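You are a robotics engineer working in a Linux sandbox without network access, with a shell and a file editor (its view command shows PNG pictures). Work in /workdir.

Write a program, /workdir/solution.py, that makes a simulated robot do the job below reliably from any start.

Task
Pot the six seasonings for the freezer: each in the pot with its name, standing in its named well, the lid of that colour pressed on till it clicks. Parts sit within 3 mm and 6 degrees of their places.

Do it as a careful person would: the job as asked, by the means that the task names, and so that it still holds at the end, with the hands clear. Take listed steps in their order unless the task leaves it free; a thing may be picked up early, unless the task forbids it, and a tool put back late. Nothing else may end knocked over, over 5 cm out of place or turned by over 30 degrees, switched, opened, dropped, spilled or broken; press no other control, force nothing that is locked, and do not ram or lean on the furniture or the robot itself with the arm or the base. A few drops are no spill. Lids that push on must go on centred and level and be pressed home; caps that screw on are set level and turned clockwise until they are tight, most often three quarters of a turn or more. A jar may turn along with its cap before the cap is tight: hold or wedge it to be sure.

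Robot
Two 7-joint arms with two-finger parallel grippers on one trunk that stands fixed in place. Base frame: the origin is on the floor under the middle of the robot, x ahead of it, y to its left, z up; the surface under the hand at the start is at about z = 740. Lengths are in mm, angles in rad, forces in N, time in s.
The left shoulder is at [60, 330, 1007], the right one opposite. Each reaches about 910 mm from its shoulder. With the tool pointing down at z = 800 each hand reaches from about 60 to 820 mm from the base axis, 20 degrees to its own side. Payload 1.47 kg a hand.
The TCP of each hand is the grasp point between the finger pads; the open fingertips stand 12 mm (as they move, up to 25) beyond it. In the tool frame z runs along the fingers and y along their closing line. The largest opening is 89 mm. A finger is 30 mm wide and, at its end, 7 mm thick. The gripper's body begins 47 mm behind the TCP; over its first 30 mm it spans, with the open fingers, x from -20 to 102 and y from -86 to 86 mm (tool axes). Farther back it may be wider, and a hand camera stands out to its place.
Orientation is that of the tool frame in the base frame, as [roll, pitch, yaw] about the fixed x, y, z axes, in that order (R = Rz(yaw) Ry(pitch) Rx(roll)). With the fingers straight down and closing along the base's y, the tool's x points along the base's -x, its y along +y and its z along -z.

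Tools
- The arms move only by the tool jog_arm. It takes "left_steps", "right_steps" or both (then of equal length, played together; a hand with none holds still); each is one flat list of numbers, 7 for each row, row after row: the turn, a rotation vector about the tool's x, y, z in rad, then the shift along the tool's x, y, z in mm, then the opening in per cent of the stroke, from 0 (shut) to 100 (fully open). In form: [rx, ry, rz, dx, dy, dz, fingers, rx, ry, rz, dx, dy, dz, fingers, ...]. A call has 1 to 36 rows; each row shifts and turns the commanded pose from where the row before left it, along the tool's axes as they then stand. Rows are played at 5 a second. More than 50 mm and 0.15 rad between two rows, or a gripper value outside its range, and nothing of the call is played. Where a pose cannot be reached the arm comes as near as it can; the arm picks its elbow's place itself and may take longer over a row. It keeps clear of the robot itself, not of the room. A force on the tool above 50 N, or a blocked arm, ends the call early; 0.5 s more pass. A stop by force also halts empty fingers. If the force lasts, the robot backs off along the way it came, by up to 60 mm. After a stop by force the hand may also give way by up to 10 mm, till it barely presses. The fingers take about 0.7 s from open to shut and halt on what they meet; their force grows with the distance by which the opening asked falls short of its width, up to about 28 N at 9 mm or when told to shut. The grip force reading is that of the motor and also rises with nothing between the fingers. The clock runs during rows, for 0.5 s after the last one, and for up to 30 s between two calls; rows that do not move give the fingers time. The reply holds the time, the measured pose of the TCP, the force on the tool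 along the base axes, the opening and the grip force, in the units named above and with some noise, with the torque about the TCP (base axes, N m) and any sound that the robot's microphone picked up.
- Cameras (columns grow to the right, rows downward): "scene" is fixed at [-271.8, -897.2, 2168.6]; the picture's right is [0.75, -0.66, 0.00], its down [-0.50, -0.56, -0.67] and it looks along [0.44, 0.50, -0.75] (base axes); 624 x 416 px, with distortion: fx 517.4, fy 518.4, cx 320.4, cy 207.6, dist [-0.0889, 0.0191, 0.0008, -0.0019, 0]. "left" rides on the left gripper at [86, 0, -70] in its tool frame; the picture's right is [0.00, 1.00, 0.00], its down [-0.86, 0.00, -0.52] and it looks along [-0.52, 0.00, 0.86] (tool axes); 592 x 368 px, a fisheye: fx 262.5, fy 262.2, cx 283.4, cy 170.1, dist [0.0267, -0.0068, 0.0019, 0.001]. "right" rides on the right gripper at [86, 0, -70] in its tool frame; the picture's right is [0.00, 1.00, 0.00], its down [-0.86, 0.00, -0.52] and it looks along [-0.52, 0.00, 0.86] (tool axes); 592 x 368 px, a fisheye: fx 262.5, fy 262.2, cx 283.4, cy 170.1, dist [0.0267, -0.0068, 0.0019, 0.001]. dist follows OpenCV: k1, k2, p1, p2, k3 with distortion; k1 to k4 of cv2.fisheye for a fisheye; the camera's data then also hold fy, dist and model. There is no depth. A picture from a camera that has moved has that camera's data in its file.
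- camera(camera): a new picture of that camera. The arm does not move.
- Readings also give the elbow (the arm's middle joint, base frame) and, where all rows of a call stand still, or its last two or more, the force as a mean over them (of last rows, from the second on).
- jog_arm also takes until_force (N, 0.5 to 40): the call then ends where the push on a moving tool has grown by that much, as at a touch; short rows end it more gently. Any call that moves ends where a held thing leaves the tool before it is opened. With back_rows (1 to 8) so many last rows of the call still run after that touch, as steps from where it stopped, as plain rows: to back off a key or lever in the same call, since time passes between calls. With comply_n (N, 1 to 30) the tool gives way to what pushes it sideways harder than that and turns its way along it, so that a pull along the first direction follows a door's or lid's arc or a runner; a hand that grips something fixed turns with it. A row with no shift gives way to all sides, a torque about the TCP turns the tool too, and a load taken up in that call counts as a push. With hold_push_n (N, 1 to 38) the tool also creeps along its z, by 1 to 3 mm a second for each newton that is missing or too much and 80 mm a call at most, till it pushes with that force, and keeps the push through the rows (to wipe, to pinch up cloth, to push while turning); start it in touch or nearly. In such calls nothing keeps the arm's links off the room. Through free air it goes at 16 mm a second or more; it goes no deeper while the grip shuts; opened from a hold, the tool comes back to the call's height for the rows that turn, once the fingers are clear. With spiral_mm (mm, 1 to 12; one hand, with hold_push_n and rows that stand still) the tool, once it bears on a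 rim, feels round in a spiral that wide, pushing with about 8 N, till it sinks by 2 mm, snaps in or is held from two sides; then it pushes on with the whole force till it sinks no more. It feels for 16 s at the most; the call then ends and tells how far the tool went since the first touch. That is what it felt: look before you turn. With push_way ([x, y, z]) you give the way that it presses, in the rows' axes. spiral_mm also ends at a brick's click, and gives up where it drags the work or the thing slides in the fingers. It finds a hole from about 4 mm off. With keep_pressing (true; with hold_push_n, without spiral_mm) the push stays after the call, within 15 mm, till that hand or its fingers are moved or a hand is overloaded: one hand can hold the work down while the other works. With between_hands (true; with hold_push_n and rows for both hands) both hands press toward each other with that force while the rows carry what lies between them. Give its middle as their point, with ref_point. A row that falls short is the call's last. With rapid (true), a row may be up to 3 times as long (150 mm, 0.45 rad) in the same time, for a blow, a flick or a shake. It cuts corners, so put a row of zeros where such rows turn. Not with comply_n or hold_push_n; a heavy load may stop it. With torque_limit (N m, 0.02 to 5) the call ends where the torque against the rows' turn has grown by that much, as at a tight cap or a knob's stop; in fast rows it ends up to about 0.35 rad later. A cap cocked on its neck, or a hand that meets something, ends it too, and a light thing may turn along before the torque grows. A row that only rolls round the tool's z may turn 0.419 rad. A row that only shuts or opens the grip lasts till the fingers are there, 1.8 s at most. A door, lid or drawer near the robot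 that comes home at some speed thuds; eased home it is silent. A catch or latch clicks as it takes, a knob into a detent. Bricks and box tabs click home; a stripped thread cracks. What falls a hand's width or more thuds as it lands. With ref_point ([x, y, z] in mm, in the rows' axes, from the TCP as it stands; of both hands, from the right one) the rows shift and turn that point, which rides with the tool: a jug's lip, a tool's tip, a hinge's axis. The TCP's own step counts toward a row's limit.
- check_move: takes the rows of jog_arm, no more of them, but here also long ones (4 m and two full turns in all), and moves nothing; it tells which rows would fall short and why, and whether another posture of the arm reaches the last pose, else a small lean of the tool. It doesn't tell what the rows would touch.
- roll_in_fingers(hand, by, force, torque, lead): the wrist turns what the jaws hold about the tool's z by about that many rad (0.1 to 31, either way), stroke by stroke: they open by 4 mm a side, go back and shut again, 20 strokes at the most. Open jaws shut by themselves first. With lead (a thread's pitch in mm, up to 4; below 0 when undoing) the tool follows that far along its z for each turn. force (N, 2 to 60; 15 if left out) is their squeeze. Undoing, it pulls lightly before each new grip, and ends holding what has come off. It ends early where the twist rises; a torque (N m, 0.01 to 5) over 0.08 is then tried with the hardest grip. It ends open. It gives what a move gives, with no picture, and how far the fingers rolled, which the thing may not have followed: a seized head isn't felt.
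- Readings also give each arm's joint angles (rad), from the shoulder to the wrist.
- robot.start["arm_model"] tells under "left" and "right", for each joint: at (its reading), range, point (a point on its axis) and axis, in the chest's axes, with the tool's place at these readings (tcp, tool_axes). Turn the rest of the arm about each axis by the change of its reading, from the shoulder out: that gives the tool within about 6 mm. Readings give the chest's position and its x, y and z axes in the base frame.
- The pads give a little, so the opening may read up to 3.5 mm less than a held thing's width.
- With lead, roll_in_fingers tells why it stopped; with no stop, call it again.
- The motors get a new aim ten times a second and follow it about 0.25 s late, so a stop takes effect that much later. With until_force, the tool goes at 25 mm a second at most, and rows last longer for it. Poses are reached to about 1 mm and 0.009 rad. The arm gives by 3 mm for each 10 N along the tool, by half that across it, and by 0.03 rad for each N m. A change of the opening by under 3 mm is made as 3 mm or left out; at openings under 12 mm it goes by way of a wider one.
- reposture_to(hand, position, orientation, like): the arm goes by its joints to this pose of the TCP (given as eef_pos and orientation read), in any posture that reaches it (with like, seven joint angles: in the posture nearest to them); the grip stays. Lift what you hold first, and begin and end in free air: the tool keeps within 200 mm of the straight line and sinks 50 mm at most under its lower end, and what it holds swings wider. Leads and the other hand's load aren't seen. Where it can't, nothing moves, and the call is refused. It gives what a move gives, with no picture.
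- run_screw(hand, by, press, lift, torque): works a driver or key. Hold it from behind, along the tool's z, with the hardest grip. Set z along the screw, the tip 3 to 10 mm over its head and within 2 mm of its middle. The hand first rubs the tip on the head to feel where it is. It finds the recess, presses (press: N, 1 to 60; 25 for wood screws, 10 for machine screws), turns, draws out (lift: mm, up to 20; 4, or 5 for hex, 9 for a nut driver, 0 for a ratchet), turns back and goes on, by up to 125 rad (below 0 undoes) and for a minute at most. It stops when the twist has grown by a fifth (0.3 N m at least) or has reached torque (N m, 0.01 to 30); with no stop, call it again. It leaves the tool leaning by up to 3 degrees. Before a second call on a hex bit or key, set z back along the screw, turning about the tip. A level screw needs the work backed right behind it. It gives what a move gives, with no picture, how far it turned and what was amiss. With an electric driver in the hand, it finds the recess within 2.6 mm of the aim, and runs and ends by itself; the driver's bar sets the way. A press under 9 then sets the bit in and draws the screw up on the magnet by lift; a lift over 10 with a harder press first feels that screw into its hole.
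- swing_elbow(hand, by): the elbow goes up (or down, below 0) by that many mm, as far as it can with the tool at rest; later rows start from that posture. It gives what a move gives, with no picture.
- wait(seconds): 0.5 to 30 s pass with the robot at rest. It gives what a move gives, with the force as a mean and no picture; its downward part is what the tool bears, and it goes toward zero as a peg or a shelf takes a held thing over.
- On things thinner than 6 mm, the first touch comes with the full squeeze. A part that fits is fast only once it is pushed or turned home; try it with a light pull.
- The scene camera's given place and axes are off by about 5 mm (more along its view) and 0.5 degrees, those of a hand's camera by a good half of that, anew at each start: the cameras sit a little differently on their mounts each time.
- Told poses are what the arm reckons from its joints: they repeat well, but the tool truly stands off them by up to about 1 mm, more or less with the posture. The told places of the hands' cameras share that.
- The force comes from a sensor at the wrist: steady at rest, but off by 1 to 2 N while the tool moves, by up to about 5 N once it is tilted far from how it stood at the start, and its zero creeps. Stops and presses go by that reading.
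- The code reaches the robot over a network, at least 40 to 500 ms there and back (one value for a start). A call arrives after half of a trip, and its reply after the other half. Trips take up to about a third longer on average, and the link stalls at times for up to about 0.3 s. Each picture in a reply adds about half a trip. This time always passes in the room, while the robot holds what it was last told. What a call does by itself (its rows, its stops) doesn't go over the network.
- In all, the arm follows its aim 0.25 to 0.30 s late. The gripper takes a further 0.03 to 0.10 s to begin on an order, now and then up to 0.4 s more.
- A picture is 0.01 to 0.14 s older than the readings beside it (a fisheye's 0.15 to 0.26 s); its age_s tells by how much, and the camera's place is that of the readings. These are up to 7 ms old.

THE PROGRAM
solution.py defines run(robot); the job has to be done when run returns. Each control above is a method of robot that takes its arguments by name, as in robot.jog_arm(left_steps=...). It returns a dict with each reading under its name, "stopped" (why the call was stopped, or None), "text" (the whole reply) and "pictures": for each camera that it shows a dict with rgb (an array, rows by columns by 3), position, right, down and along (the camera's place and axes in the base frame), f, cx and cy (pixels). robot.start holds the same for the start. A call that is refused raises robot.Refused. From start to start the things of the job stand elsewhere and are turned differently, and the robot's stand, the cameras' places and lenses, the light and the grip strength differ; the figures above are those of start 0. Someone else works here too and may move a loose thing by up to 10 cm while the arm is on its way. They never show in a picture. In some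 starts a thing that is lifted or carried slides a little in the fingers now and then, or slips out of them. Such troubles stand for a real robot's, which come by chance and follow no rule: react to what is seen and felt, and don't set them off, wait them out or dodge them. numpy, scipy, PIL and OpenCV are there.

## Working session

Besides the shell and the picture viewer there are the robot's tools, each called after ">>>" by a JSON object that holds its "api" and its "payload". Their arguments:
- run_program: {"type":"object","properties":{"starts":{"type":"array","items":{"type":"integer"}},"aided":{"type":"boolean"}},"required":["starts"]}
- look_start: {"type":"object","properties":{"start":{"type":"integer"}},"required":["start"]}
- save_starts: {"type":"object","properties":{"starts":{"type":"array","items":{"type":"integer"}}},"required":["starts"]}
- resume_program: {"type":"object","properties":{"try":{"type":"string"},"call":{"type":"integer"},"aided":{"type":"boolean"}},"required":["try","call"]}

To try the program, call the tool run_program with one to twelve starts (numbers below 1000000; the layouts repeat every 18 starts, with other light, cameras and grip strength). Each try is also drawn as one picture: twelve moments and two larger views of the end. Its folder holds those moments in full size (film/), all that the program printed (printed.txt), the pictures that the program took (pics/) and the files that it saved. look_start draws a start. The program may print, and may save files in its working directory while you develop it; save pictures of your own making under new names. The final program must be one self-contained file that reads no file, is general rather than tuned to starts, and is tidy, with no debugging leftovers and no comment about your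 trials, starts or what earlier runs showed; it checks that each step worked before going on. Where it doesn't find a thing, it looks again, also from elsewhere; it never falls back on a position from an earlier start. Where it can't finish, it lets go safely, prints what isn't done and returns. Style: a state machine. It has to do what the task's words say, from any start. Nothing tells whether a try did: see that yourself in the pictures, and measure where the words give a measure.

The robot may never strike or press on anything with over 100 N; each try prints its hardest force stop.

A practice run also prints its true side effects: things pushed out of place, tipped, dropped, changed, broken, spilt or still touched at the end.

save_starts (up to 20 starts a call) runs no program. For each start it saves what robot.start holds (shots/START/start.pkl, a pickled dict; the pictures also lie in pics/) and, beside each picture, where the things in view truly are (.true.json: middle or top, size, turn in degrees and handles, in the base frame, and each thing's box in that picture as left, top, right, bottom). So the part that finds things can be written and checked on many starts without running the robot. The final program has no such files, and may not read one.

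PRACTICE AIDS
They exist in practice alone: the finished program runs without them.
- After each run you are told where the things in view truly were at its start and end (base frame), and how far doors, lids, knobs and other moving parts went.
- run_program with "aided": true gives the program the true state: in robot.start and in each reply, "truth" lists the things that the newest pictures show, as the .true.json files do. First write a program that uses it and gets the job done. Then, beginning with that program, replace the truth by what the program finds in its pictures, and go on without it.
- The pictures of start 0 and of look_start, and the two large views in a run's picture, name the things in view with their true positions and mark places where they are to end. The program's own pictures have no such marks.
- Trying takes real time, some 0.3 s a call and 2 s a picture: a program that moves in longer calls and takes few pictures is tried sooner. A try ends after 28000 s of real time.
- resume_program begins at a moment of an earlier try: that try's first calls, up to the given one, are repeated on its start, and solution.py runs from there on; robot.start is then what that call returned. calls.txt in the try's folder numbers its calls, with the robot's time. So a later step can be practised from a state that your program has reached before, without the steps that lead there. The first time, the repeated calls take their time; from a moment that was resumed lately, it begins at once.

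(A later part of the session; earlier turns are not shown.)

View /workdir/tmp/v_right.png

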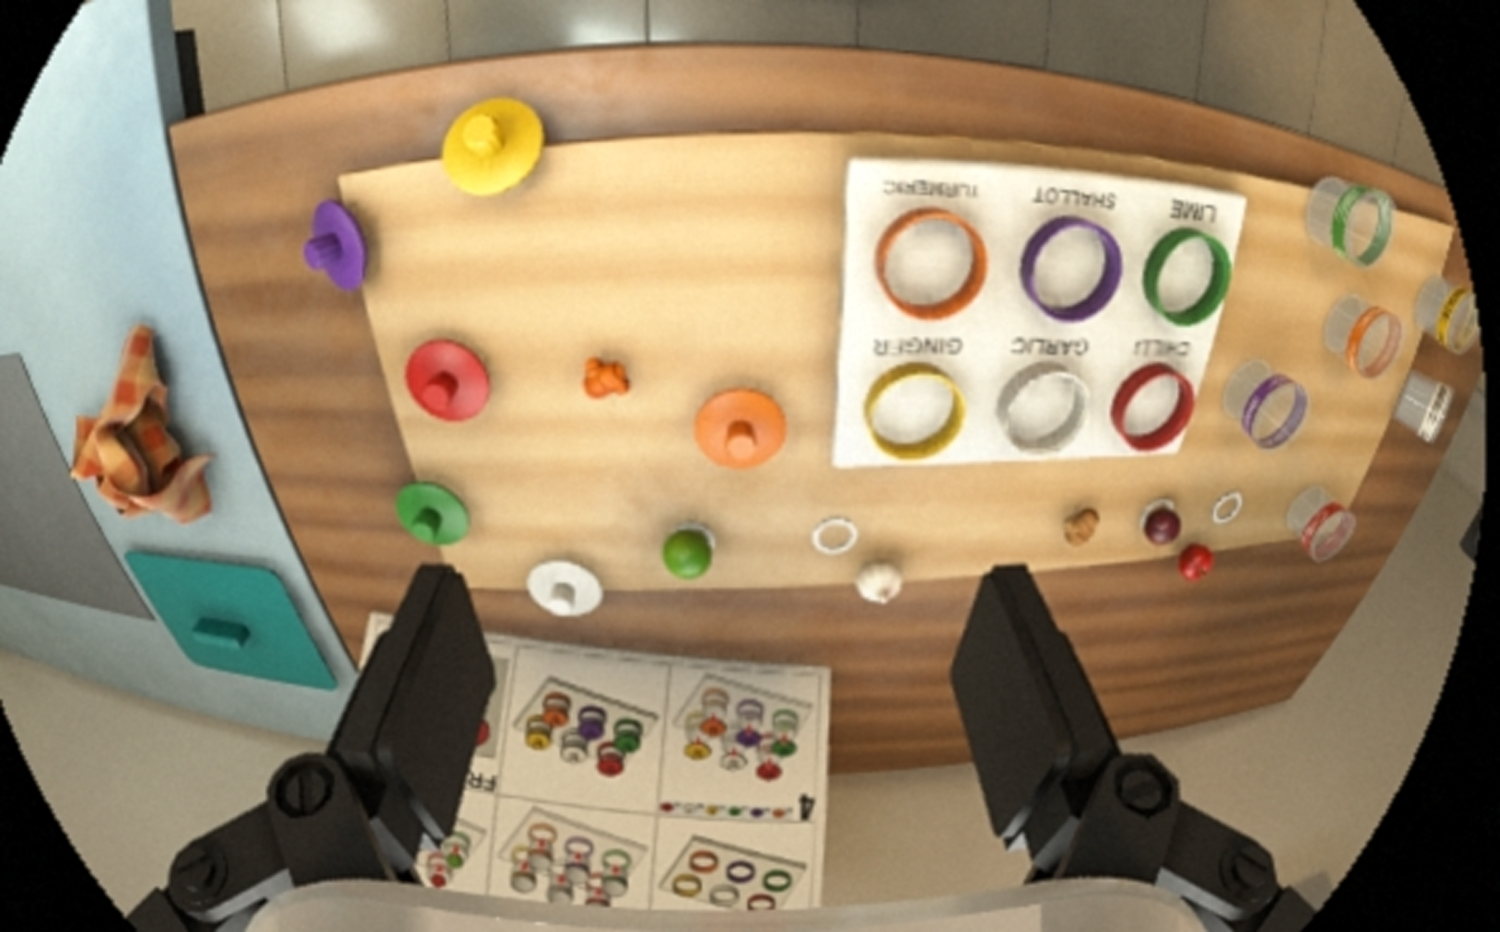

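View /workdir/tmp/v_left.png

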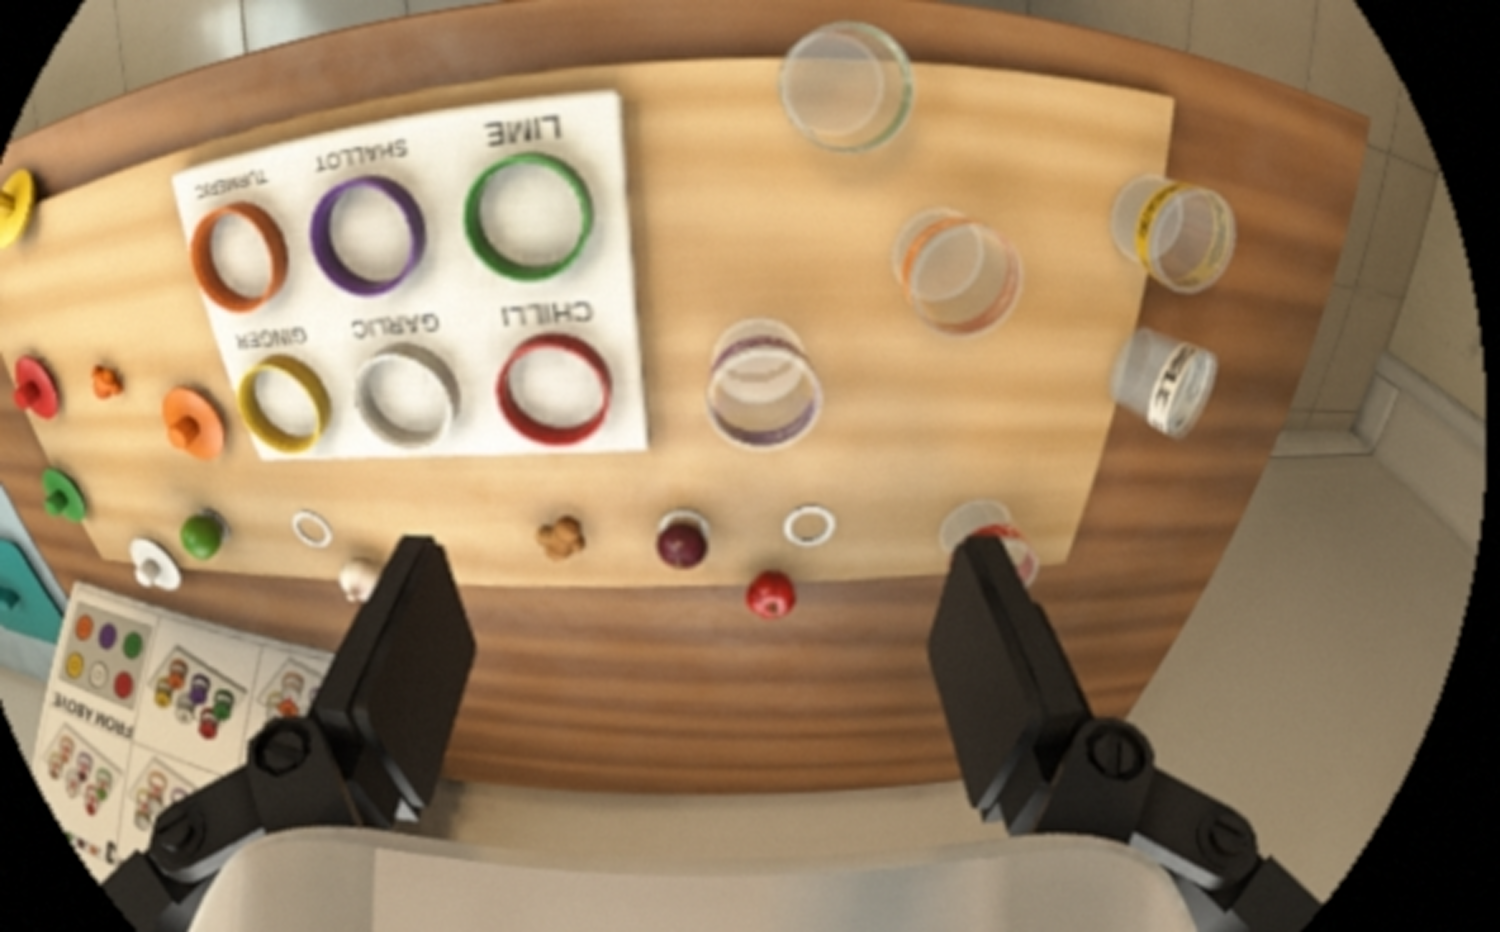

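View /workdir/tmp/v_scene.png

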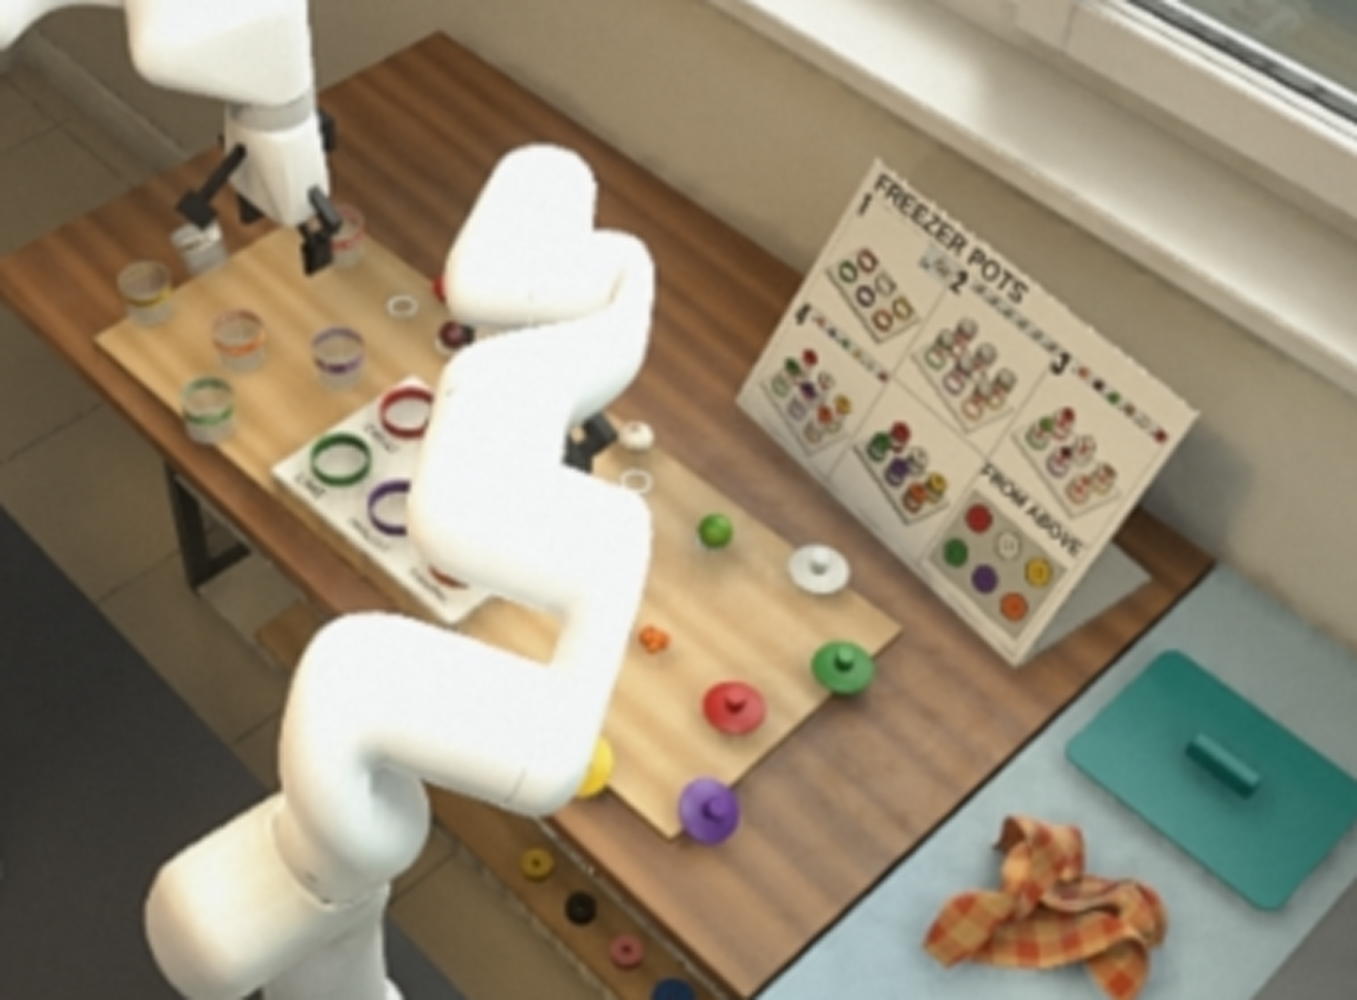

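```bash
cd /workdir; cat > tmp/truth.py <<'EOF'
import json,glob,pickle
def truth(s):
    T={}
    for c in ('scene','left','right'):
        for t in json.load(open(f'/workdir/shots/{s}/pics/000_{c}.true.json'))['things']:
            T[t['name']]=t
    return T
if __name__=='__main__':
  for s in range(18):
    d=pickle.load(open(f'shots/{s}/start.pkl','rb'))
    print('== start',s,d['left_eef_pos'],d['right_eef_pos'],d['chest position'],d['pictures']['scene']['position'],d['pictures']['left']['rgb'].shape,d['pictures']['left']['f'],d['pictures']['left']['model'])
    T=truth(s)
    for n in sorted(T):
        t=T[n]; print('   %-16s'%n,[int(v) for v in t['centre']],[int(v) for v in t['size']],int(t['yaw']),'tilt',t['tilt'],[int(v) for v in t['foot_top_z']],{k:v for k,v in t.items() if k not in('name','centre','size','yaw','tilt','foot_top_z','box')} or '')
EOF
python3 tmp/truth.py
```

```text
== start 0 [460.3, 214.8, 1010.5] [433.9, -161.5, 1050.6] [0.0, -0.0, 1007.0] [-271.8 -897.2 2168.6] (368, 592, 3) 262.5 fisheye
   bonnet chilli    [693, 255, 766] [34, 34, 27] 27 tilt 0 [752, 779] 
   chilli pot       [651, 393, 777] [56, 56, 50] 115 tilt 0 [752, 802] 
   cold rack        [486, 43, 768] [270, 196, 32] -88 tilt 0 [752, 784] 
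   garlic head      [693, -41, 769] [35, 35, 34] -105 tilt 0 [752, 786] 
   garlic pot       [527, 488, 773] [56, 56, 50] 81 tilt 29 [736, 811] 
   ginger piece     [650, 120, 761] [33, 34, 21] -37 tilt 12 [746, 777] 
   ginger pot       [434, 461, 777] [56, 56, 50] 81 tilt 0 [752, 802] 
   green lid        [637, -373, 766] [58, 58, 28] 158 tilt 0 [752, 780] 
   lime             [660, -184, 769] [36, 35, 34] -12 tilt 10 [749, 789] 
   lime pot         [382, 273, 777] [56, 56, 50] -155 tilt 0 [752, 802] 
   red lid          [528, -335, 766] [58, 58, 28] -146 tilt 0 [752, 780] 
   shallot          [651, 197, 768] [33, 33, 33] 11 tilt 11 [747, 789] 
   shallot pot      [529, 242, 777] [56, 56, 50] 22 tilt 0 [752, 802] 
   turmeric piece   [528, -232, 760] [30, 32, 17] 125 tilt 4 [750, 771] 
   turmeric pot     [466, 335, 777] [56, 56, 50] 173 tilt 0 [752, 802] 
   yellow lid       [379, -285, 764] [58, 58, 28] 170 tilt 33 [734, 794] 
== start 1 [381.5, 89.1, 1083.6] [415.0, -204.8, 1018.4] [-0.1, -0.1, 1007.0] [ 153.6  703.4 1467.9] (368, 592, 3) 262.5 fisheye
   bonnet chilli    [372, 232, 766] [34, 34, 27] -64 tilt 0 [752, 779] 
   chilli pot       [570, 140, 777] [56, 56, 50] 153 tilt 0 [752, 802] 
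   cold rack        [492, -78, 768] [270, 196, 32] -88 tilt 0 [752, 784] 
   garlic head      [755, -22, 752] [35, 35, 34] 34 tilt 131 [723, 781] 
   garlic pot       [369, 331, 777] [56, 56, 50] -30 tilt 0 [752, 802] 
   ginger piece     [655, -3, 761] [33, 34, 21] -39 tilt 10 [747, 776] 
   ginger pot       [511, 221, 777] [56, 56, 50] -88 tilt 0 [752, 802] 
   green lid        [379, -388, 761] [58, 58, 28] 123 tilt 22 [734, 789] 
   lime             [667, -305, 769] [36, 35, 34] -12 tilt 10 [749, 789] 
   lime pot         [440, 149, 777] [56, 56, 50] -178 tilt 0 [752, 802] 
   red lid          [490, -534, 757] [58, 58, 28] 87 tilt 7 [739, 775] 
   shallot          [657, 76, 768] [33, 33, 33] 11 tilt 11 [747, 789] 
   shallot pot      [586, 306, 777] [56, 56, 50] -165 tilt 0 [752, 802] 
   turmeric piece   [707, -74, 760] [30, 32, 17] -5 tilt 4 [750, 771] 
   turmeric pot     [505, 346, 777] [56, 56, 50] -104 tilt 0 [752, 802] 
   yellow lid       [572, -306, 766] [58, 58, 28] 62 tilt 0 [752, 780] 
== start 2 [483.3, 228.4, 997.6] [410.5, -214.2, 1037.2] [0.1, -0.1, 1007.1] [  85.9 -845.9 2009.1] (368, 592, 3) 262.5 fisheye
   bonnet chilli    [591, 147, 766] [34, 34, 27] -27 tilt 0 [752, 779] 
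   chilli pot       [491, 410, 773] [56, 56, 50] -77 tilt 27 [735, 811] 
   cold rack        [468, -47, 768] [270, 196, 32] 97 tilt 0 [752, 784] 
   garlic head      [585, -371, 769] [35, 35, 34] -31 tilt 0 [752, 786] 
   garlic pot       [376, 270, 773] [56, 56, 50] -12 tilt 28 [736, 811] 
   ginger piece     [660, 32, 761] [33, 34, 21] -42 tilt 10 [747, 776] 
   ginger pot       [650, 342, 777] [56, 56, 50] -147 tilt 0 [752, 802] 
   green lid        [467, -416, 766] [58, 58, 28] 121 tilt 0 [752, 780] 
   lime             [655, -270, 769] [36, 35, 34] -15 tilt 10 [749, 789] 
   lime pot         [401, 155, 777] [56, 56, 50] 162 tilt 0 [752, 802] 
   red lid          [556, -455, 766] [58, 58, 28] 7 tilt 0 [752, 780] 
   shallot          [666, 111, 768] [33, 33, 33] 8 tilt 11 [747, 789] 
   shallot pot      [490, 289, 777] [56, 56, 50] -129 tilt 0 [752, 802] 
   turmeric piece   [720, -284, 751] [30, 32, 17] -57 tilt 33 [732, 770] 
   turmeric pot     [572, 259, 777] [56, 56, 50] -93 tilt 0 [752, 802] 
   yellow lid       [372, -247, 764] [58, 58, 28] -95 tilt 32 [735, 792] 
== start 3 [433.0, 163.8, 1012.2] [433.8, -161.8, 1001.6] [0.1, -0.1, 1007.1] [ 300.6 -784.5 1450.2] (368, 592, 3) 262.5 fisheye
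   bonnet chilli    [580, 28, 766] [34, 34, 27] -147 tilt 0 [752, 779] 
   chilli pot       [396, 326, 777] [56, 56, 50] 4 tilt 0 [752, 802] 
   cold rack        [403, 29, 768] [270, 196, 32] -86 tilt 0 [752, 784] 
   garlic head      [364, -241, 769] [35, 35, 34] 97 tilt 0 [752, 786] 
   garlic pot       [456, 450, 777] [56, 56, 50] -99 tilt 0 [752, 802] 
   ginger piece     [565, 111, 761] [33, 34, 21] -35 tilt 12 [746, 777] 
   ginger pot       [489, 330, 777] [56, 56, 50] -16 tilt 0 [752, 802] 
   green lid        [397, -427, 757] [58, 58, 28] -114 tilt 7 [738, 775] 
   lime             [583, -193, 769] [36, 35, 34] -10 tilt 10 [749, 789] 
   lime pot         [316, 404, 777] [56, 56, 50] -176 tilt 0 [752, 802] 
   red lid          [527, -349, 766] [58, 58, 28] 25 tilt 0 [752, 780] 
   shallot          [563, 188, 768] [33, 33, 33] 13 tilt 11 [747, 789] 
   shallot pot      [617, 349, 773] [56, 56, 50] 169 tilt 26 [736, 810] 
   turmeric piece   [514, -254, 760] [30, 32, 17] 127 tilt 4 [750, 771] 
   turmeric pot     [261, 215, 772] [56, 56, 50] 95 tilt 20 [738, 805] 
   yellow lid       [322, -160, 766] [58, 58, 28] 6 tilt 0 [752, 780] 
== start 4 [431.2, 168.2, 1049.5] [422.9, -188.2, 1042.4] [0.1, 0.0, 1006.8] [ 211.1 -873.4 1591.5] (368, 592, 3) 262.5 fisheye
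   bonnet chilli    [590, 292, 766] [34, 34, 27] -28 tilt 0 [752, 779] 
   chilli pot       [495, 252, 777] [56, 56, 50] -46 tilt 0 [752, 802] 
   cold rack        [438, -72, 768] [270, 196, 32] -89 tilt 0 [752, 784] 
   garlic head      [581, -129, 769] [35, 35, 34] -100 tilt 0 [752, 786] 
   garlic pot       [335, 379, 771] [56, 56, 50] -115 tilt 18 [736, 806] 
   ginger piece     [602, -1, 761] [33, 34, 21] -40 tilt 10 [747, 776] 
   ginger pot       [669, 170, 773] [56, 56, 50] 89 tilt 25 [738, 808] 
   green lid        [578, -456, 766] [58, 58, 28] -163 tilt 0 [752, 780] 
   lime             [608, -303, 769] [36, 35, 34] -13 tilt 10 [749, 789] 
   lime pot         [375, 137, 777] [56, 56, 50] -89 tilt 0 [752, 802] 
   red lid          [382, -371, 766] [58, 58, 28] -89 tilt 0 [752, 780] 
   shallot          [606, 78, 768] [33, 33, 33] 10 tilt 11 [747, 789] 
   shallot pot      [507, 380, 771] [56, 56, 50] 103 tilt 19 [737, 806] 
   turmeric piece   [573, 190, 760] [30, 32, 17] 152 tilt 4 [750, 771] 
   turmeric pot     [383, 235, 777] [56, 56, 50] -98 tilt 0 [752, 802] 
   yellow lid       [369, -257, 766] [58, 58, 28] -99 tilt 0 [752, 780] 
== start 5 [438.4, 304.3, 1004.9] [384.3, -74.6, 1053.2] [0.1, 0.2, 1006.9] [ 365.8 -583.  1571.2] (368, 592, 3) 262.5 fisheye
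   bonnet chilli    [767, 277, 753] [34, 34, 27] -101 tilt 178 [739, 768] 
   chilli pot       [562, 345, 777] [56, 56, 50] -175 tilt 0 [752, 802] 
   cold rack        [494, 128, 768] [270, 196, 32] -89 tilt 0 [752, 784] 
   garlic head      [406, -141, 769] [35, 35, 34] -133 tilt 0 [752, 786] 
   garlic pot       [641, 489, 777] [56, 56, 50] 57 tilt 0 [752, 802] 
   ginger piece     [659, 202, 761] [33, 34, 21] -38 tilt 12 [746, 777] 
   ginger pot       [540, 460, 777] [56, 56, 50] 109 tilt 0 [752, 802] 
   green lid        [582, -175, 766] [58, 58, 28] 121 tilt 0 [752, 780] 
   lime             [665, -101, 769] [36, 35, 34] -13 tilt 10 [749, 789] 
   lime pot         [469, 310, 777] [56, 56, 50] -96 tilt 0 [752, 802] 
   red lid          [477, -194, 766] [58, 58, 28] 175 tilt 0 [752, 780] 
   shallot          [661, 280, 768] [33, 33, 33] 10 tilt 11 [747, 789] 
   shallot pot      [508, 554, 777] [56, 56, 50] 85 tilt 0 [752, 802] 
   turmeric piece   [724, 203, 751] [30, 32, 17] -55 tilt 34 [732, 770] 
   turmeric pot     [363, 399, 772] [56, 56, 50] 67 tilt 23 [735, 810] 
   yellow lid       [410, -54, 766] [58, 58, 28] 1 tilt 0 [752, 780] 
== start 6 [404.1, 225.6, 1100.9] [442.1, -136.7, 1034.1] [0.1, 0.0, 1007.0] [ 399.7 -501.4 1682.3] (368, 592, 3) 262.5 fisheye
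   bonnet chilli    [718, 206, 754] [34, 34, 27] 112 tilt 56 [728, 780] 
   chilli pot       [689, 355, 777] [56, 56, 50] -71 tilt 0 [752, 802] 
   cold rack        [473, 50, 768] [270, 196, 32] -90 tilt 0 [752, 784] 
   garlic head      [524, 223, 769] [35, 35, 34] 7 tilt 0 [752, 786] 
   garlic pot       [594, 495, 773] [56, 56, 50] 126 tilt 25 [734, 812] 
   ginger piece     [639, 121, 761] [33, 34, 21] -39 tilt 12 [746, 777] 
   ginger pot       [550, 303, 777] [56, 56, 50] 64 tilt 0 [752, 802] 
   green lid        [641, -317, 766] [58, 58, 28] 20 tilt 0 [752, 780] 
   lime             [639, -183, 769] [36, 35, 34] -14 tilt 10 [749, 789] 
   lime pot         [349, 268, 773] [56, 56, 50] 97 tilt 27 [737, 810] 
   red lid          [354, -263, 763] [58, 58, 28] 126 tilt 30 [731, 795] 
   shallot          [643, 198, 768] [33, 33, 33] 9 tilt 11 [747, 789] 
   shallot pot      [468, 421, 777] [56, 56, 50] -173 tilt 0 [752, 802] 
   turmeric piece   [703, -13, 752] [30, 32, 17] -107 tilt 44 [731, 774] 
   turmeric pot     [349, 366, 773] [56, 56, 50] -37 tilt 27 [733, 813] 
   yellow lid       [675, -96, 766] [58, 58, 28] -116 tilt 0 [752, 780] 
== start 7 [447.2, 239.3, 1035.3] [351.1, -172.1, 1101.3] [-0.1, 0.0, 1007.0] [  -16.5 -1099.2  2221.1] (368, 592, 3) 262.5 fisheye
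   bonnet chilli    [690, 210, 766] [34, 34, 27] 91 tilt 0 [752, 779] 
   chilli pot       [565, 190, 777] [56, 56, 50] -7 tilt 0 [752, 802] 
   cold rack        [513, -4, 768] [270, 196, 32] -88 tilt 0 [752, 784] 
   garlic head      [688, 18, 769] [35, 35, 34] -91 tilt 0 [752, 786] 
   garlic pot       [404, 421, 777] [56, 56, 50] 143 tilt 0 [752, 802] 
   ginger piece     [677, 74, 761] [33, 34, 21] -36 tilt 12 [746, 777] 
   ginger pot       [469, 199, 777] [56, 56, 50] 125 tilt 0 [752, 802] 
   green lid        [484, -457, 760] [58, 58, 28] 65 tilt 17 [735, 785] 
   lime             [690, -229, 769] [36, 35, 34] -11 tilt 10 [749, 789] 
   lime pot         [343, 295, 766] [56, 56, 50] 89 tilt 87 [726, 807] 
   red lid          [456, -335, 766] [58, 58, 28] 31 tilt 0 [752, 780] 
   shallot          [677, 152, 768] [33, 33, 33] 11 tilt 11 [747, 789] 
   shallot pot      [564, 370, 777] [56, 56, 50] -1 tilt 0 [752, 802] 
   turmeric piece   [646, -53, 760] [30, 32, 17] -22 tilt 4 [750, 771] 
   turmeric pot     [652, 370, 777] [56, 56, 50] -125 tilt 0 [752, 802] 
   yellow lid       [422, -220, 766] [58, 58, 28] 165 tilt 0 [752, 780] 
== start 8 [431.1, 168.2, 1045.4] [408.9, -216.1, 1076.4] [0.1, -0.1, 1007.0] [ 232.1 1128.9 1608.9] (368, 592, 3) 262.5 fisheye
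   bonnet chilli    [646, 244, 766] [34, 34, 27] -170 tilt 0 [752, 779] 
   chilli pot       [558, 217, 777] [56, 56, 50] -90 tilt 0 [752, 802] 
   cold rack        [530, 7, 768] [270, 196, 32] -90 tilt 0 [752, 784] 
   garlic head      [624, -391, 769] [35, 35, 34] -93 tilt 0 [752, 786] 
   garlic pot       [426, 417, 777] [56, 56, 50] 102 tilt 0 [752, 802] 
   ginger piece     [694, 77, 761] [33, 34, 21] -40 tilt 10 [747, 776] 
   ginger pot       [508, 299, 777] [56, 56, 50] 50 tilt 0 [752, 802] 
   green lid        [708, -143, 768] [58, 58, 28] 113 tilt 5 [751, 784] 
   lime             [698, -225, 769] [36, 35, 34] -13 tilt 10 [749, 789] 
   lime pot         [440, 208, 777] [56, 56, 50] 107 tilt 0 [752, 802] 
   red lid          [480, -175, 766] [58, 58, 28] 99 tilt 0 [752, 780] 
   shallot          [699, 157, 768] [33, 33, 33] 9 tilt 11 [747, 789] 
   shallot pot      [553, 461, 771] [56, 56, 50] -174 tilt 17 [738, 804] 
   turmeric piece   [764, -48, 748] [30, 32, 17] 45 tilt 4 [738, 759] 
   turmeric pot     [648, 375, 777] [56, 56, 50] 117 tilt 0 [752, 802] 
   yellow lid       [718, -301, 766] [58, 58, 28] -151 tilt 0 [752, 780] 
== start 9 [412.4, 339.0, 1032.2] [390.0, -33.8, 1084.6] [-0.0, 0.1, 1007.0] [ 280.9 -660.7 1531.8] (368, 592, 3) 262.5 fisheye
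   bonnet chilli    [513, 457, 766] [34, 34, 27] -53 tilt 0 [752, 779] 
   chilli pot       [303, 286, 777] [56, 56, 50] -14 tilt 0 [752, 802] 
   cold rack        [399, 91, 768] [270, 196, 32] -92 tilt 0 [752, 784] 
   garlic head      [499, -111, 769] [35, 35, 34] 107 tilt 0 [752, 786] 
   garlic pot       [349, 535, 773] [56, 56, 50] -24 tilt 29 [734, 813] 
   ginger piece     [566, 155, 761] [33, 34, 21] -42 tilt 10 [747, 776] 
   ginger pot       [434, 517, 777] [56, 56, 50] 174 tilt 0 [752, 802] 
   green lid        [586, -49, 768] [58, 58, 28] -75 tilt 5 [750, 785] 
   lime             [559, -147, 769] [36, 35, 34] -16 tilt 10 [749, 789] 
   lime pot         [422, 391, 777] [56, 56, 50] -39 tilt 0 [752, 802] 
   red lid          [331, -205, 766] [58, 58, 28] -92 tilt 0 [752, 780] 
   shallot          [573, 234, 768] [33, 33, 33] 7 tilt 11 [747, 789] 
   shallot pot      [609, 391, 777] [56, 56, 50] 95 tilt 0 [752, 802] 
   turmeric piece   [508, 319, 760] [30, 32, 17] -44 tilt 4 [750, 771] 
   turmeric pot     [310, 398, 777] [56, 56, 50] 117 tilt 0 [752, 802] 
   yellow lid       [333, -118, 766] [58, 58, 28] -92 tilt 0 [752, 780] 
== start 10 [418.1, 267.8, 1043.6] [385.7, -68.1, 1097.0] [-0.1, 0.2, 1007.1] [ 369.4 -569.8 1693.5] (368, 592, 3) 262.5 fisheye
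   bonnet chilli    [722, 285, 767] [34, 34, 27] -152 tilt 67 [742, 792] 
   chilli pot       [595, 349, 777] [56, 56, 50] 118 tilt 0 [752, 802] 
   cold rack        [540, 91, 768] [270, 196, 32] -91 tilt 0 [752, 784] 
   garlic head      [678, -53, 769] [35, 35, 34] -146 tilt 0 [752, 786] 
   garlic pot       [493, 536, 773] [56, 56, 50] -160 tilt 26 [734, 811] 
   ginger piece     [706, 157, 761] [33, 34, 21] -42 tilt 10 [747, 776] 
   ginger pot       [737, 427, 777] [56, 56, 50] 29 tilt 0 [752, 802] 
   green lid        [671, -238, 766] [58, 58, 28] -18 tilt 0 [752, 780] 
   lime             [703, -145, 769] [36, 35, 34] -15 tilt 10 [749, 789] 
   lime pot         [484, 302, 777] [56, 56, 50] -91 tilt 0 [752, 802] 
   red lid          [764, -226, 763] [58, 58, 28] -109 tilt 28 [733, 793] 
   shallot          [713, 236, 768] [33, 33, 33] 8 tilt 11 [747, 789] 
   shallot pot      [628, 485, 777] [56, 56, 50] -176 tilt 0 [752, 802] 
   turmeric piece   [745, 35, 760] [30, 32, 17] 98 tilt 4 [750, 771] 
   turmeric pot     [438, 401, 777] [56, 56, 50] -161 tilt 0 [752, 802] 
   yellow lid       [491, -203, 766] [58, 58, 28] 43 tilt 0 [752, 780] 
== start 11 [388.4, 251.7, 1068.3] [373.5, -117.5, 1083.2] [0.1, -0.1, 1007.1] [   97.8 -1283.1  1897. ] (368, 592, 3) 262.5 fisheye
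   bonnet chilli    [634, 37, 766] [34, 34, 27] 137 tilt 0 [752, 779] 
   chilli pot       [394, 476, 777] [56, 56, 50] -102 tilt 0 [752, 802] 
   cold rack        [486, 78, 768] [270, 196, 32] -88 tilt 0 [752, 784] 
   garlic head      [518, -91, 769] [35, 35, 34] 172 tilt 0 [752, 786] 
   garlic pot       [495, 536, 770] [56, 56, 50] 101 tilt 15 [738, 803] 
   ginger piece     [649, 152, 761] [33, 34, 21] -39 tilt 10 [747, 776] 
   ginger pot       [491, 406, 777] [56, 56, 50] 78 tilt 0 [752, 802] 
   green lid        [519, -334, 766] [58, 58, 28] 110 tilt 0 [752, 780] 
   lime             [659, -150, 769] [36, 35, 34] -12 tilt 10 [749, 789] 
   lime pot         [391, 292, 777] [56, 56, 50] -27 tilt 0 [752, 802] 
   red lid          [434, -221, 766] [58, 58, 28] -88 tilt 0 [752, 780] 
   shallot          [652, 231, 768] [33, 33, 33] 11 tilt 11 [747, 789] 
   shallot pot      [646, 427, 777] [56, 56, 50] 109 tilt 0 [752, 802] 
   turmeric piece   [687, 27, 760] [30, 32, 17] -86 tilt 4 [750, 771] 
   turmeric pot     [402, 387, 777] [56, 56, 50] 105 tilt 0 [752, 802] 
   yellow lid       [431, -133, 766] [58, 58, 28] -88 tilt 0 [752, 780] 
== start 12 [410.0, 215.8, 1081.5] [434.5, -159.9, 1072.0] [0.0, 0.2, 1007.0] [  89.9 1066.1 1728. ] (368, 592, 3) 262.5 fisheye
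   bonnet chilli    [621, 446, 766] [34, 34, 27] -11 tilt 0 [752, 779] 
   chilli pot       [565, 254, 777] [56, 56, 50] -93 tilt 0 [752, 802] 
   cold rack        [526, 45, 768] [270, 196, 32] -93 tilt 0 [752, 784] 
   garlic head      [636, -303, 769] [35, 35, 34] -22 tilt 0 [752, 786] 
   garlic pot       [526, 503, 765] [56, 56, 50] 94 tilt 0 [740, 790] 
   ginger piece     [694, 107, 761] [33, 34, 21] -43 tilt 10 [747, 776] 
   ginger pot       [697, 437, 777] [56, 56, 50] 46 tilt 0 [752, 802] 
   green lid        [567, -247, 766] [58, 58, 28] -97 tilt 0 [752, 780] 
   lime             [682, -195, 769] [36, 35, 34] -16 tilt 10 [749, 789] 
   lime pot         [405, 234, 772] [56, 56, 50] 177 tilt 20 [738, 805] 
   red lid          [406, -272, 766] [58, 58, 28] 26 tilt 0 [752, 780] 
   shallot          [702, 186, 768] [33, 33, 33] 7 tilt 11 [747, 789] 
   shallot pot      [654, 351, 777] [56, 56, 50] -5 tilt 0 [752, 802] 
   turmeric piece   [696, 37, 760] [30, 32, 17] -71 tilt 4 [750, 771] 
   turmeric pot     [441, 357, 777] [56, 56, 50] -120 tilt 0 [752, 802] 
   yellow lid       [433, -152, 766] [58, 58, 28] -63 tilt 0 [752, 780] 
== start 13 [424.2, 184.6, 1051.6] [430.8, -170.2, 1047.3] [-0.1, -0.1, 1007.1] [  39.5 -974.8 2295.4] (368, 592, 3) 262.5 fisheye
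   bonnet chilli    [673, 230, 766] [34, 34, 27] 104 tilt 0 [752, 779] 
   chilli pot       [399, 310, 777] [56, 56, 50] -115 tilt 0 [752, 802] 
   cold rack        [479, 21, 768] [270, 196, 32] -90 tilt 0 [752, 784] 
   garlic head      [718, -125, 758] [35, 35, 34] -154 tilt 20 [734, 783] 
   garlic pot       [661, 379, 777] [56, 56, 50] -173 tilt 0 [752, 802] 
   ginger piece     [644, 91, 761] [33, 34, 21] -40 tilt 10 [747, 776] 
   ginger pot       [509, 331, 777] [56, 56, 50] 78 tilt 0 [752, 802] 
   green lid        [571, -280, 766] [58, 58, 28] 78 tilt 0 [752, 780] 
   lime             [648, -211, 769] [36, 35, 34] -13 tilt 10 [749, 789] 
   lime pot         [418, 231, 777] [56, 56, 50] -90 tilt 0 [752, 802] 
   red lid          [422, -277, 766] [58, 58, 28] -90 tilt 0 [752, 780] 
   shallot          [648, 171, 768] [33, 33, 33] 9 tilt 11 [747, 789] 
   shallot pot      [525, 475, 771] [56, 56, 50] -35 tilt 17 [735, 806] 
   turmeric piece   [744, -3, 748] [30, 32, 17] 176 tilt 166 [734, 761] 
   turmeric pot     [372, 478, 770] [56, 56, 50] 25 tilt 15 [737, 804] 
   yellow lid       [407, -185, 766] [58, 58, 28] -30 tilt 0 [752, 780] 
== start 14 [421.5, 191.2, 1082.6] [439.3, -145.9, 1032.5] [-0.2, 0.0, 1007.1] [ 242.1 -753.6 1560.2] (368, 592, 3) 262.5 fisheye
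   bonnet chilli    [684, 254, 766] [34, 34, 27] 140 tilt 0 [752, 779] 
   chilli pot       [523, 424, 777] [56, 56, 50] 16 tilt 0 [752, 802] 
   cold rack        [482, 33, 768] [270, 196, 32] -89 tilt 0 [752, 784] 
   garlic head      [722, -153, 758] [35, 35, 34] 168 tilt 42 [731, 785] 
   garlic pot       [354, 399, 773] [56, 56, 50] 172 tilt 29 [736, 811] 
   ginger piece     [646, 105, 761] [33, 34, 21] -40 tilt 10 [747, 776] 
   ginger pot       [638, 391, 777] [56, 56, 50] -57 tilt 0 [752, 802] 
   green lid        [383, -424, 757] [58, 58, 28] 43 tilt 7 [738, 776] 
   lime             [652, -197, 769] [36, 35, 34] -13 tilt 10 [749, 789] 
   lime pot         [389, 231, 777] [56, 56, 50] -30 tilt 0 [752, 802] 
   red lid          [426, -305, 766] [58, 58, 28] -179 tilt 0 [752, 780] 
   shallot          [650, 184, 768] [33, 33, 33] 10 tilt 11 [747, 789] 
   shallot pot      [538, 337, 777] [56, 56, 50] -71 tilt 0 [752, 802] 
   turmeric piece   [698, -54, 760] [30, 32, 17] 4 tilt 5 [750, 771] 
   turmeric pot     [418, 330, 777] [56, 56, 50] -89 tilt 0 [752, 802] 
   yellow lid       [396, -196, 766] [58, 58, 28] 141 tilt 0 [752, 780] 
== start 15 [403.0, 227.4, 1050.8] [388.3, -49.7, 1084.9] [-0.0, 0.1, 1007.0] [ 113.7 -727.5 1487.9] (368, 592, 3) 262.5 fisheye
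   bonnet chilli    [323, 391, 766] [34, 34, 27] 167 tilt 0 [752, 779] 
   chilli pot       [523, 275, 777] [56, 56, 50] 164 tilt 0 [752, 802] 
   cold rack        [432, 80, 768] [270, 196, 32] -90 tilt 0 [752, 784] 
   garlic head      [487, -279, 769] [35, 35, 34] 178 tilt 0 [752, 786] 
   garlic pot       [628, 377, 777] [56, 56, 50] 13 tilt 0 [752, 802] 
   ginger piece     [598, 152, 761] [33, 34, 21] -38 tilt 12 [746, 777] 
   ginger pot       [426, 500, 777] [56, 56, 50] -51 tilt 0 [752, 802] 
   green lid        [463, -218, 766] [58, 58, 28] -90 tilt 0 [752, 780] 
   lime             [600, -152, 769] [36, 35, 34] -14 tilt 10 [749, 789] 
   lime pot         [306, 283, 773] [56, 56, 50] -110 tilt 25 [735, 811] 
   red lid          [494, -382, 754] [58, 58, 28] 88 tilt 0 [740, 768] 
   shallot          [601, 229, 768] [33, 33, 33] 9 tilt 11 [747, 789] 
   shallot pot      [305, 523, 772] [56, 56, 50] 87 tilt 20 [735, 808] 
   turmeric piece   [599, 34, 760] [30, 32, 17] 35 tilt 4 [750, 771] 
   turmeric pot     [432, 283, 777] [56, 56, 50] 83 tilt 0 [752, 802] 
   yellow lid       [392, -359, 763] [58, 58, 28] 69 tilt 28 [733, 793] 
== start 16 [386.0, 65.1, 1090.7] [448.6, -313.5, 1022.2] [0.0, 0.1, 1006.9] [-154.8 -932.7 2326.9] (368, 592, 3) 262.5 fisheye
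   bonnet chilli    [580, 183, 766] [34, 34, 27] -35 tilt 0 [752, 779] 
   chilli pot       [469, 333, 777] [56, 56, 50] -117 tilt 0 [752, 802] 
   cold rack        [431, -93, 768] [270, 196, 32] -90 tilt 0 [752, 784] 
   garlic head      [645, -176, 769] [35, 35, 34] -147 tilt 0 [752, 786] 
   garlic pot       [302, 312, 772] [56, 56, 50] 11 tilt 23 [737, 808] 
   ginger piece     [596, -23, 761] [33, 34, 21] -40 tilt 10 [747, 776] 
   ginger pot       [481, 216, 777] [56, 56, 50] -156 tilt 0 [752, 802] 
   green lid        [470, -405, 766] [58, 58, 28] 127 tilt 0 [752, 780] 
   lime             [599, -325, 769] [36, 35, 34] -14 tilt 10 [749, 789] 
   lime pot         [364, 92, 777] [56, 56, 50] 177 tilt 0 [752, 802] 
   red lid          [330, -391, 766] [58, 58, 28] 112 tilt 0 [752, 780] 
   shallot          [600, 57, 768] [33, 33, 33] 9 tilt 11 [747, 789] 
   shallot pot      [573, 310, 777] [56, 56, 50] -163 tilt 0 [752, 802] 
   turmeric piece   [581, -118, 760] [30, 32, 17] -132 tilt 4 [750, 771] 
   turmeric pot     [333, 204, 777] [56, 56, 50] -3 tilt 0 [752, 802] 
   yellow lid       [562, -419, 766] [58, 58, 28] -21 tilt 0 [752, 780] 
== start 17 [392.9, 244.4, 1054.9] [375.7, -109.8, 1094.4] [0.1, -0.0, 1006.9] [   65.  -1145.2  2165.7] (368, 592, 3) 262.5 fisheye
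   bonnet chilli    [660, 375, 766] [34, 34, 27] -155 tilt 0 [752, 779] 
   chilli pot       [507, 296, 777] [56, 56, 50] -91 tilt 0 [752, 802] 
   cold rack        [474, 87, 768] [270, 196, 32] -91 tilt 0 [752, 784] 
   garlic head      [635, 84, 769] [35, 35, 34] -109 tilt 0 [752, 786] 
   garlic pot       [353, 498, 772] [56, 56, 50] 53 tilt 24 [734, 811] 
   ginger piece     [642, 156, 761] [33, 34, 21] -39 tilt 12 [746, 777] 
   ginger pot       [719, 281, 771] [56, 56, 50] -97 tilt 18 [738, 804] 
   green lid        [664, -240, 766] [58, 58, 28] -82 tilt 0 [752, 780] 
   lime             [638, -148, 769] [36, 35, 34] -15 tilt 10 [749, 789] 
   lime pot         [392, 374, 777] [56, 56, 50] 91 tilt 0 [752, 802] 
   red lid          [497, -224, 766] [58, 58, 28] -80 tilt 0 [752, 780] 
   shallot          [646, 233, 768] [33, 33, 33] 8 tilt 11 [747, 789] 
   shallot pot      [665, 450, 777] [56, 56, 50] -66 tilt 0 [752, 802] 
   turmeric piece   [571, 284, 760] [30, 32, 17] -121 tilt 4 [750, 771] 
   turmeric pot     [518, 378, 777] [56, 56, 50] 87 tilt 0 [752, 802] 
   yellow lid       [371, -168, 766] [58, 58, 28] -172 tilt 0 [752, 780] 
```

```bash
cd /workdir; cat > tmp/mont.py <<'EOF'
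import cv2,pickle,numpy as np
for g in range(3):
    rows=[]
    for s in range(6*g,6*g+6):
        d=pickle.load(open(f'shots/{s}/start.pkl','rb'))
        r=[cv2.resize(d['pictures'][c]['rgb'][:,:,::-1],(530,330)) for c in('scene','right','left')]
        r=np.hstack(r).copy(); cv2.putText(r,str(s),(5,25),0,1,(0,255,255),2)
        rows.append(r)
    cv2.imwrite(f'tmp/m{g}.png',np.vstack(rows))
EOF
python3 tmp/mont.py
```

```text
(no output)
```

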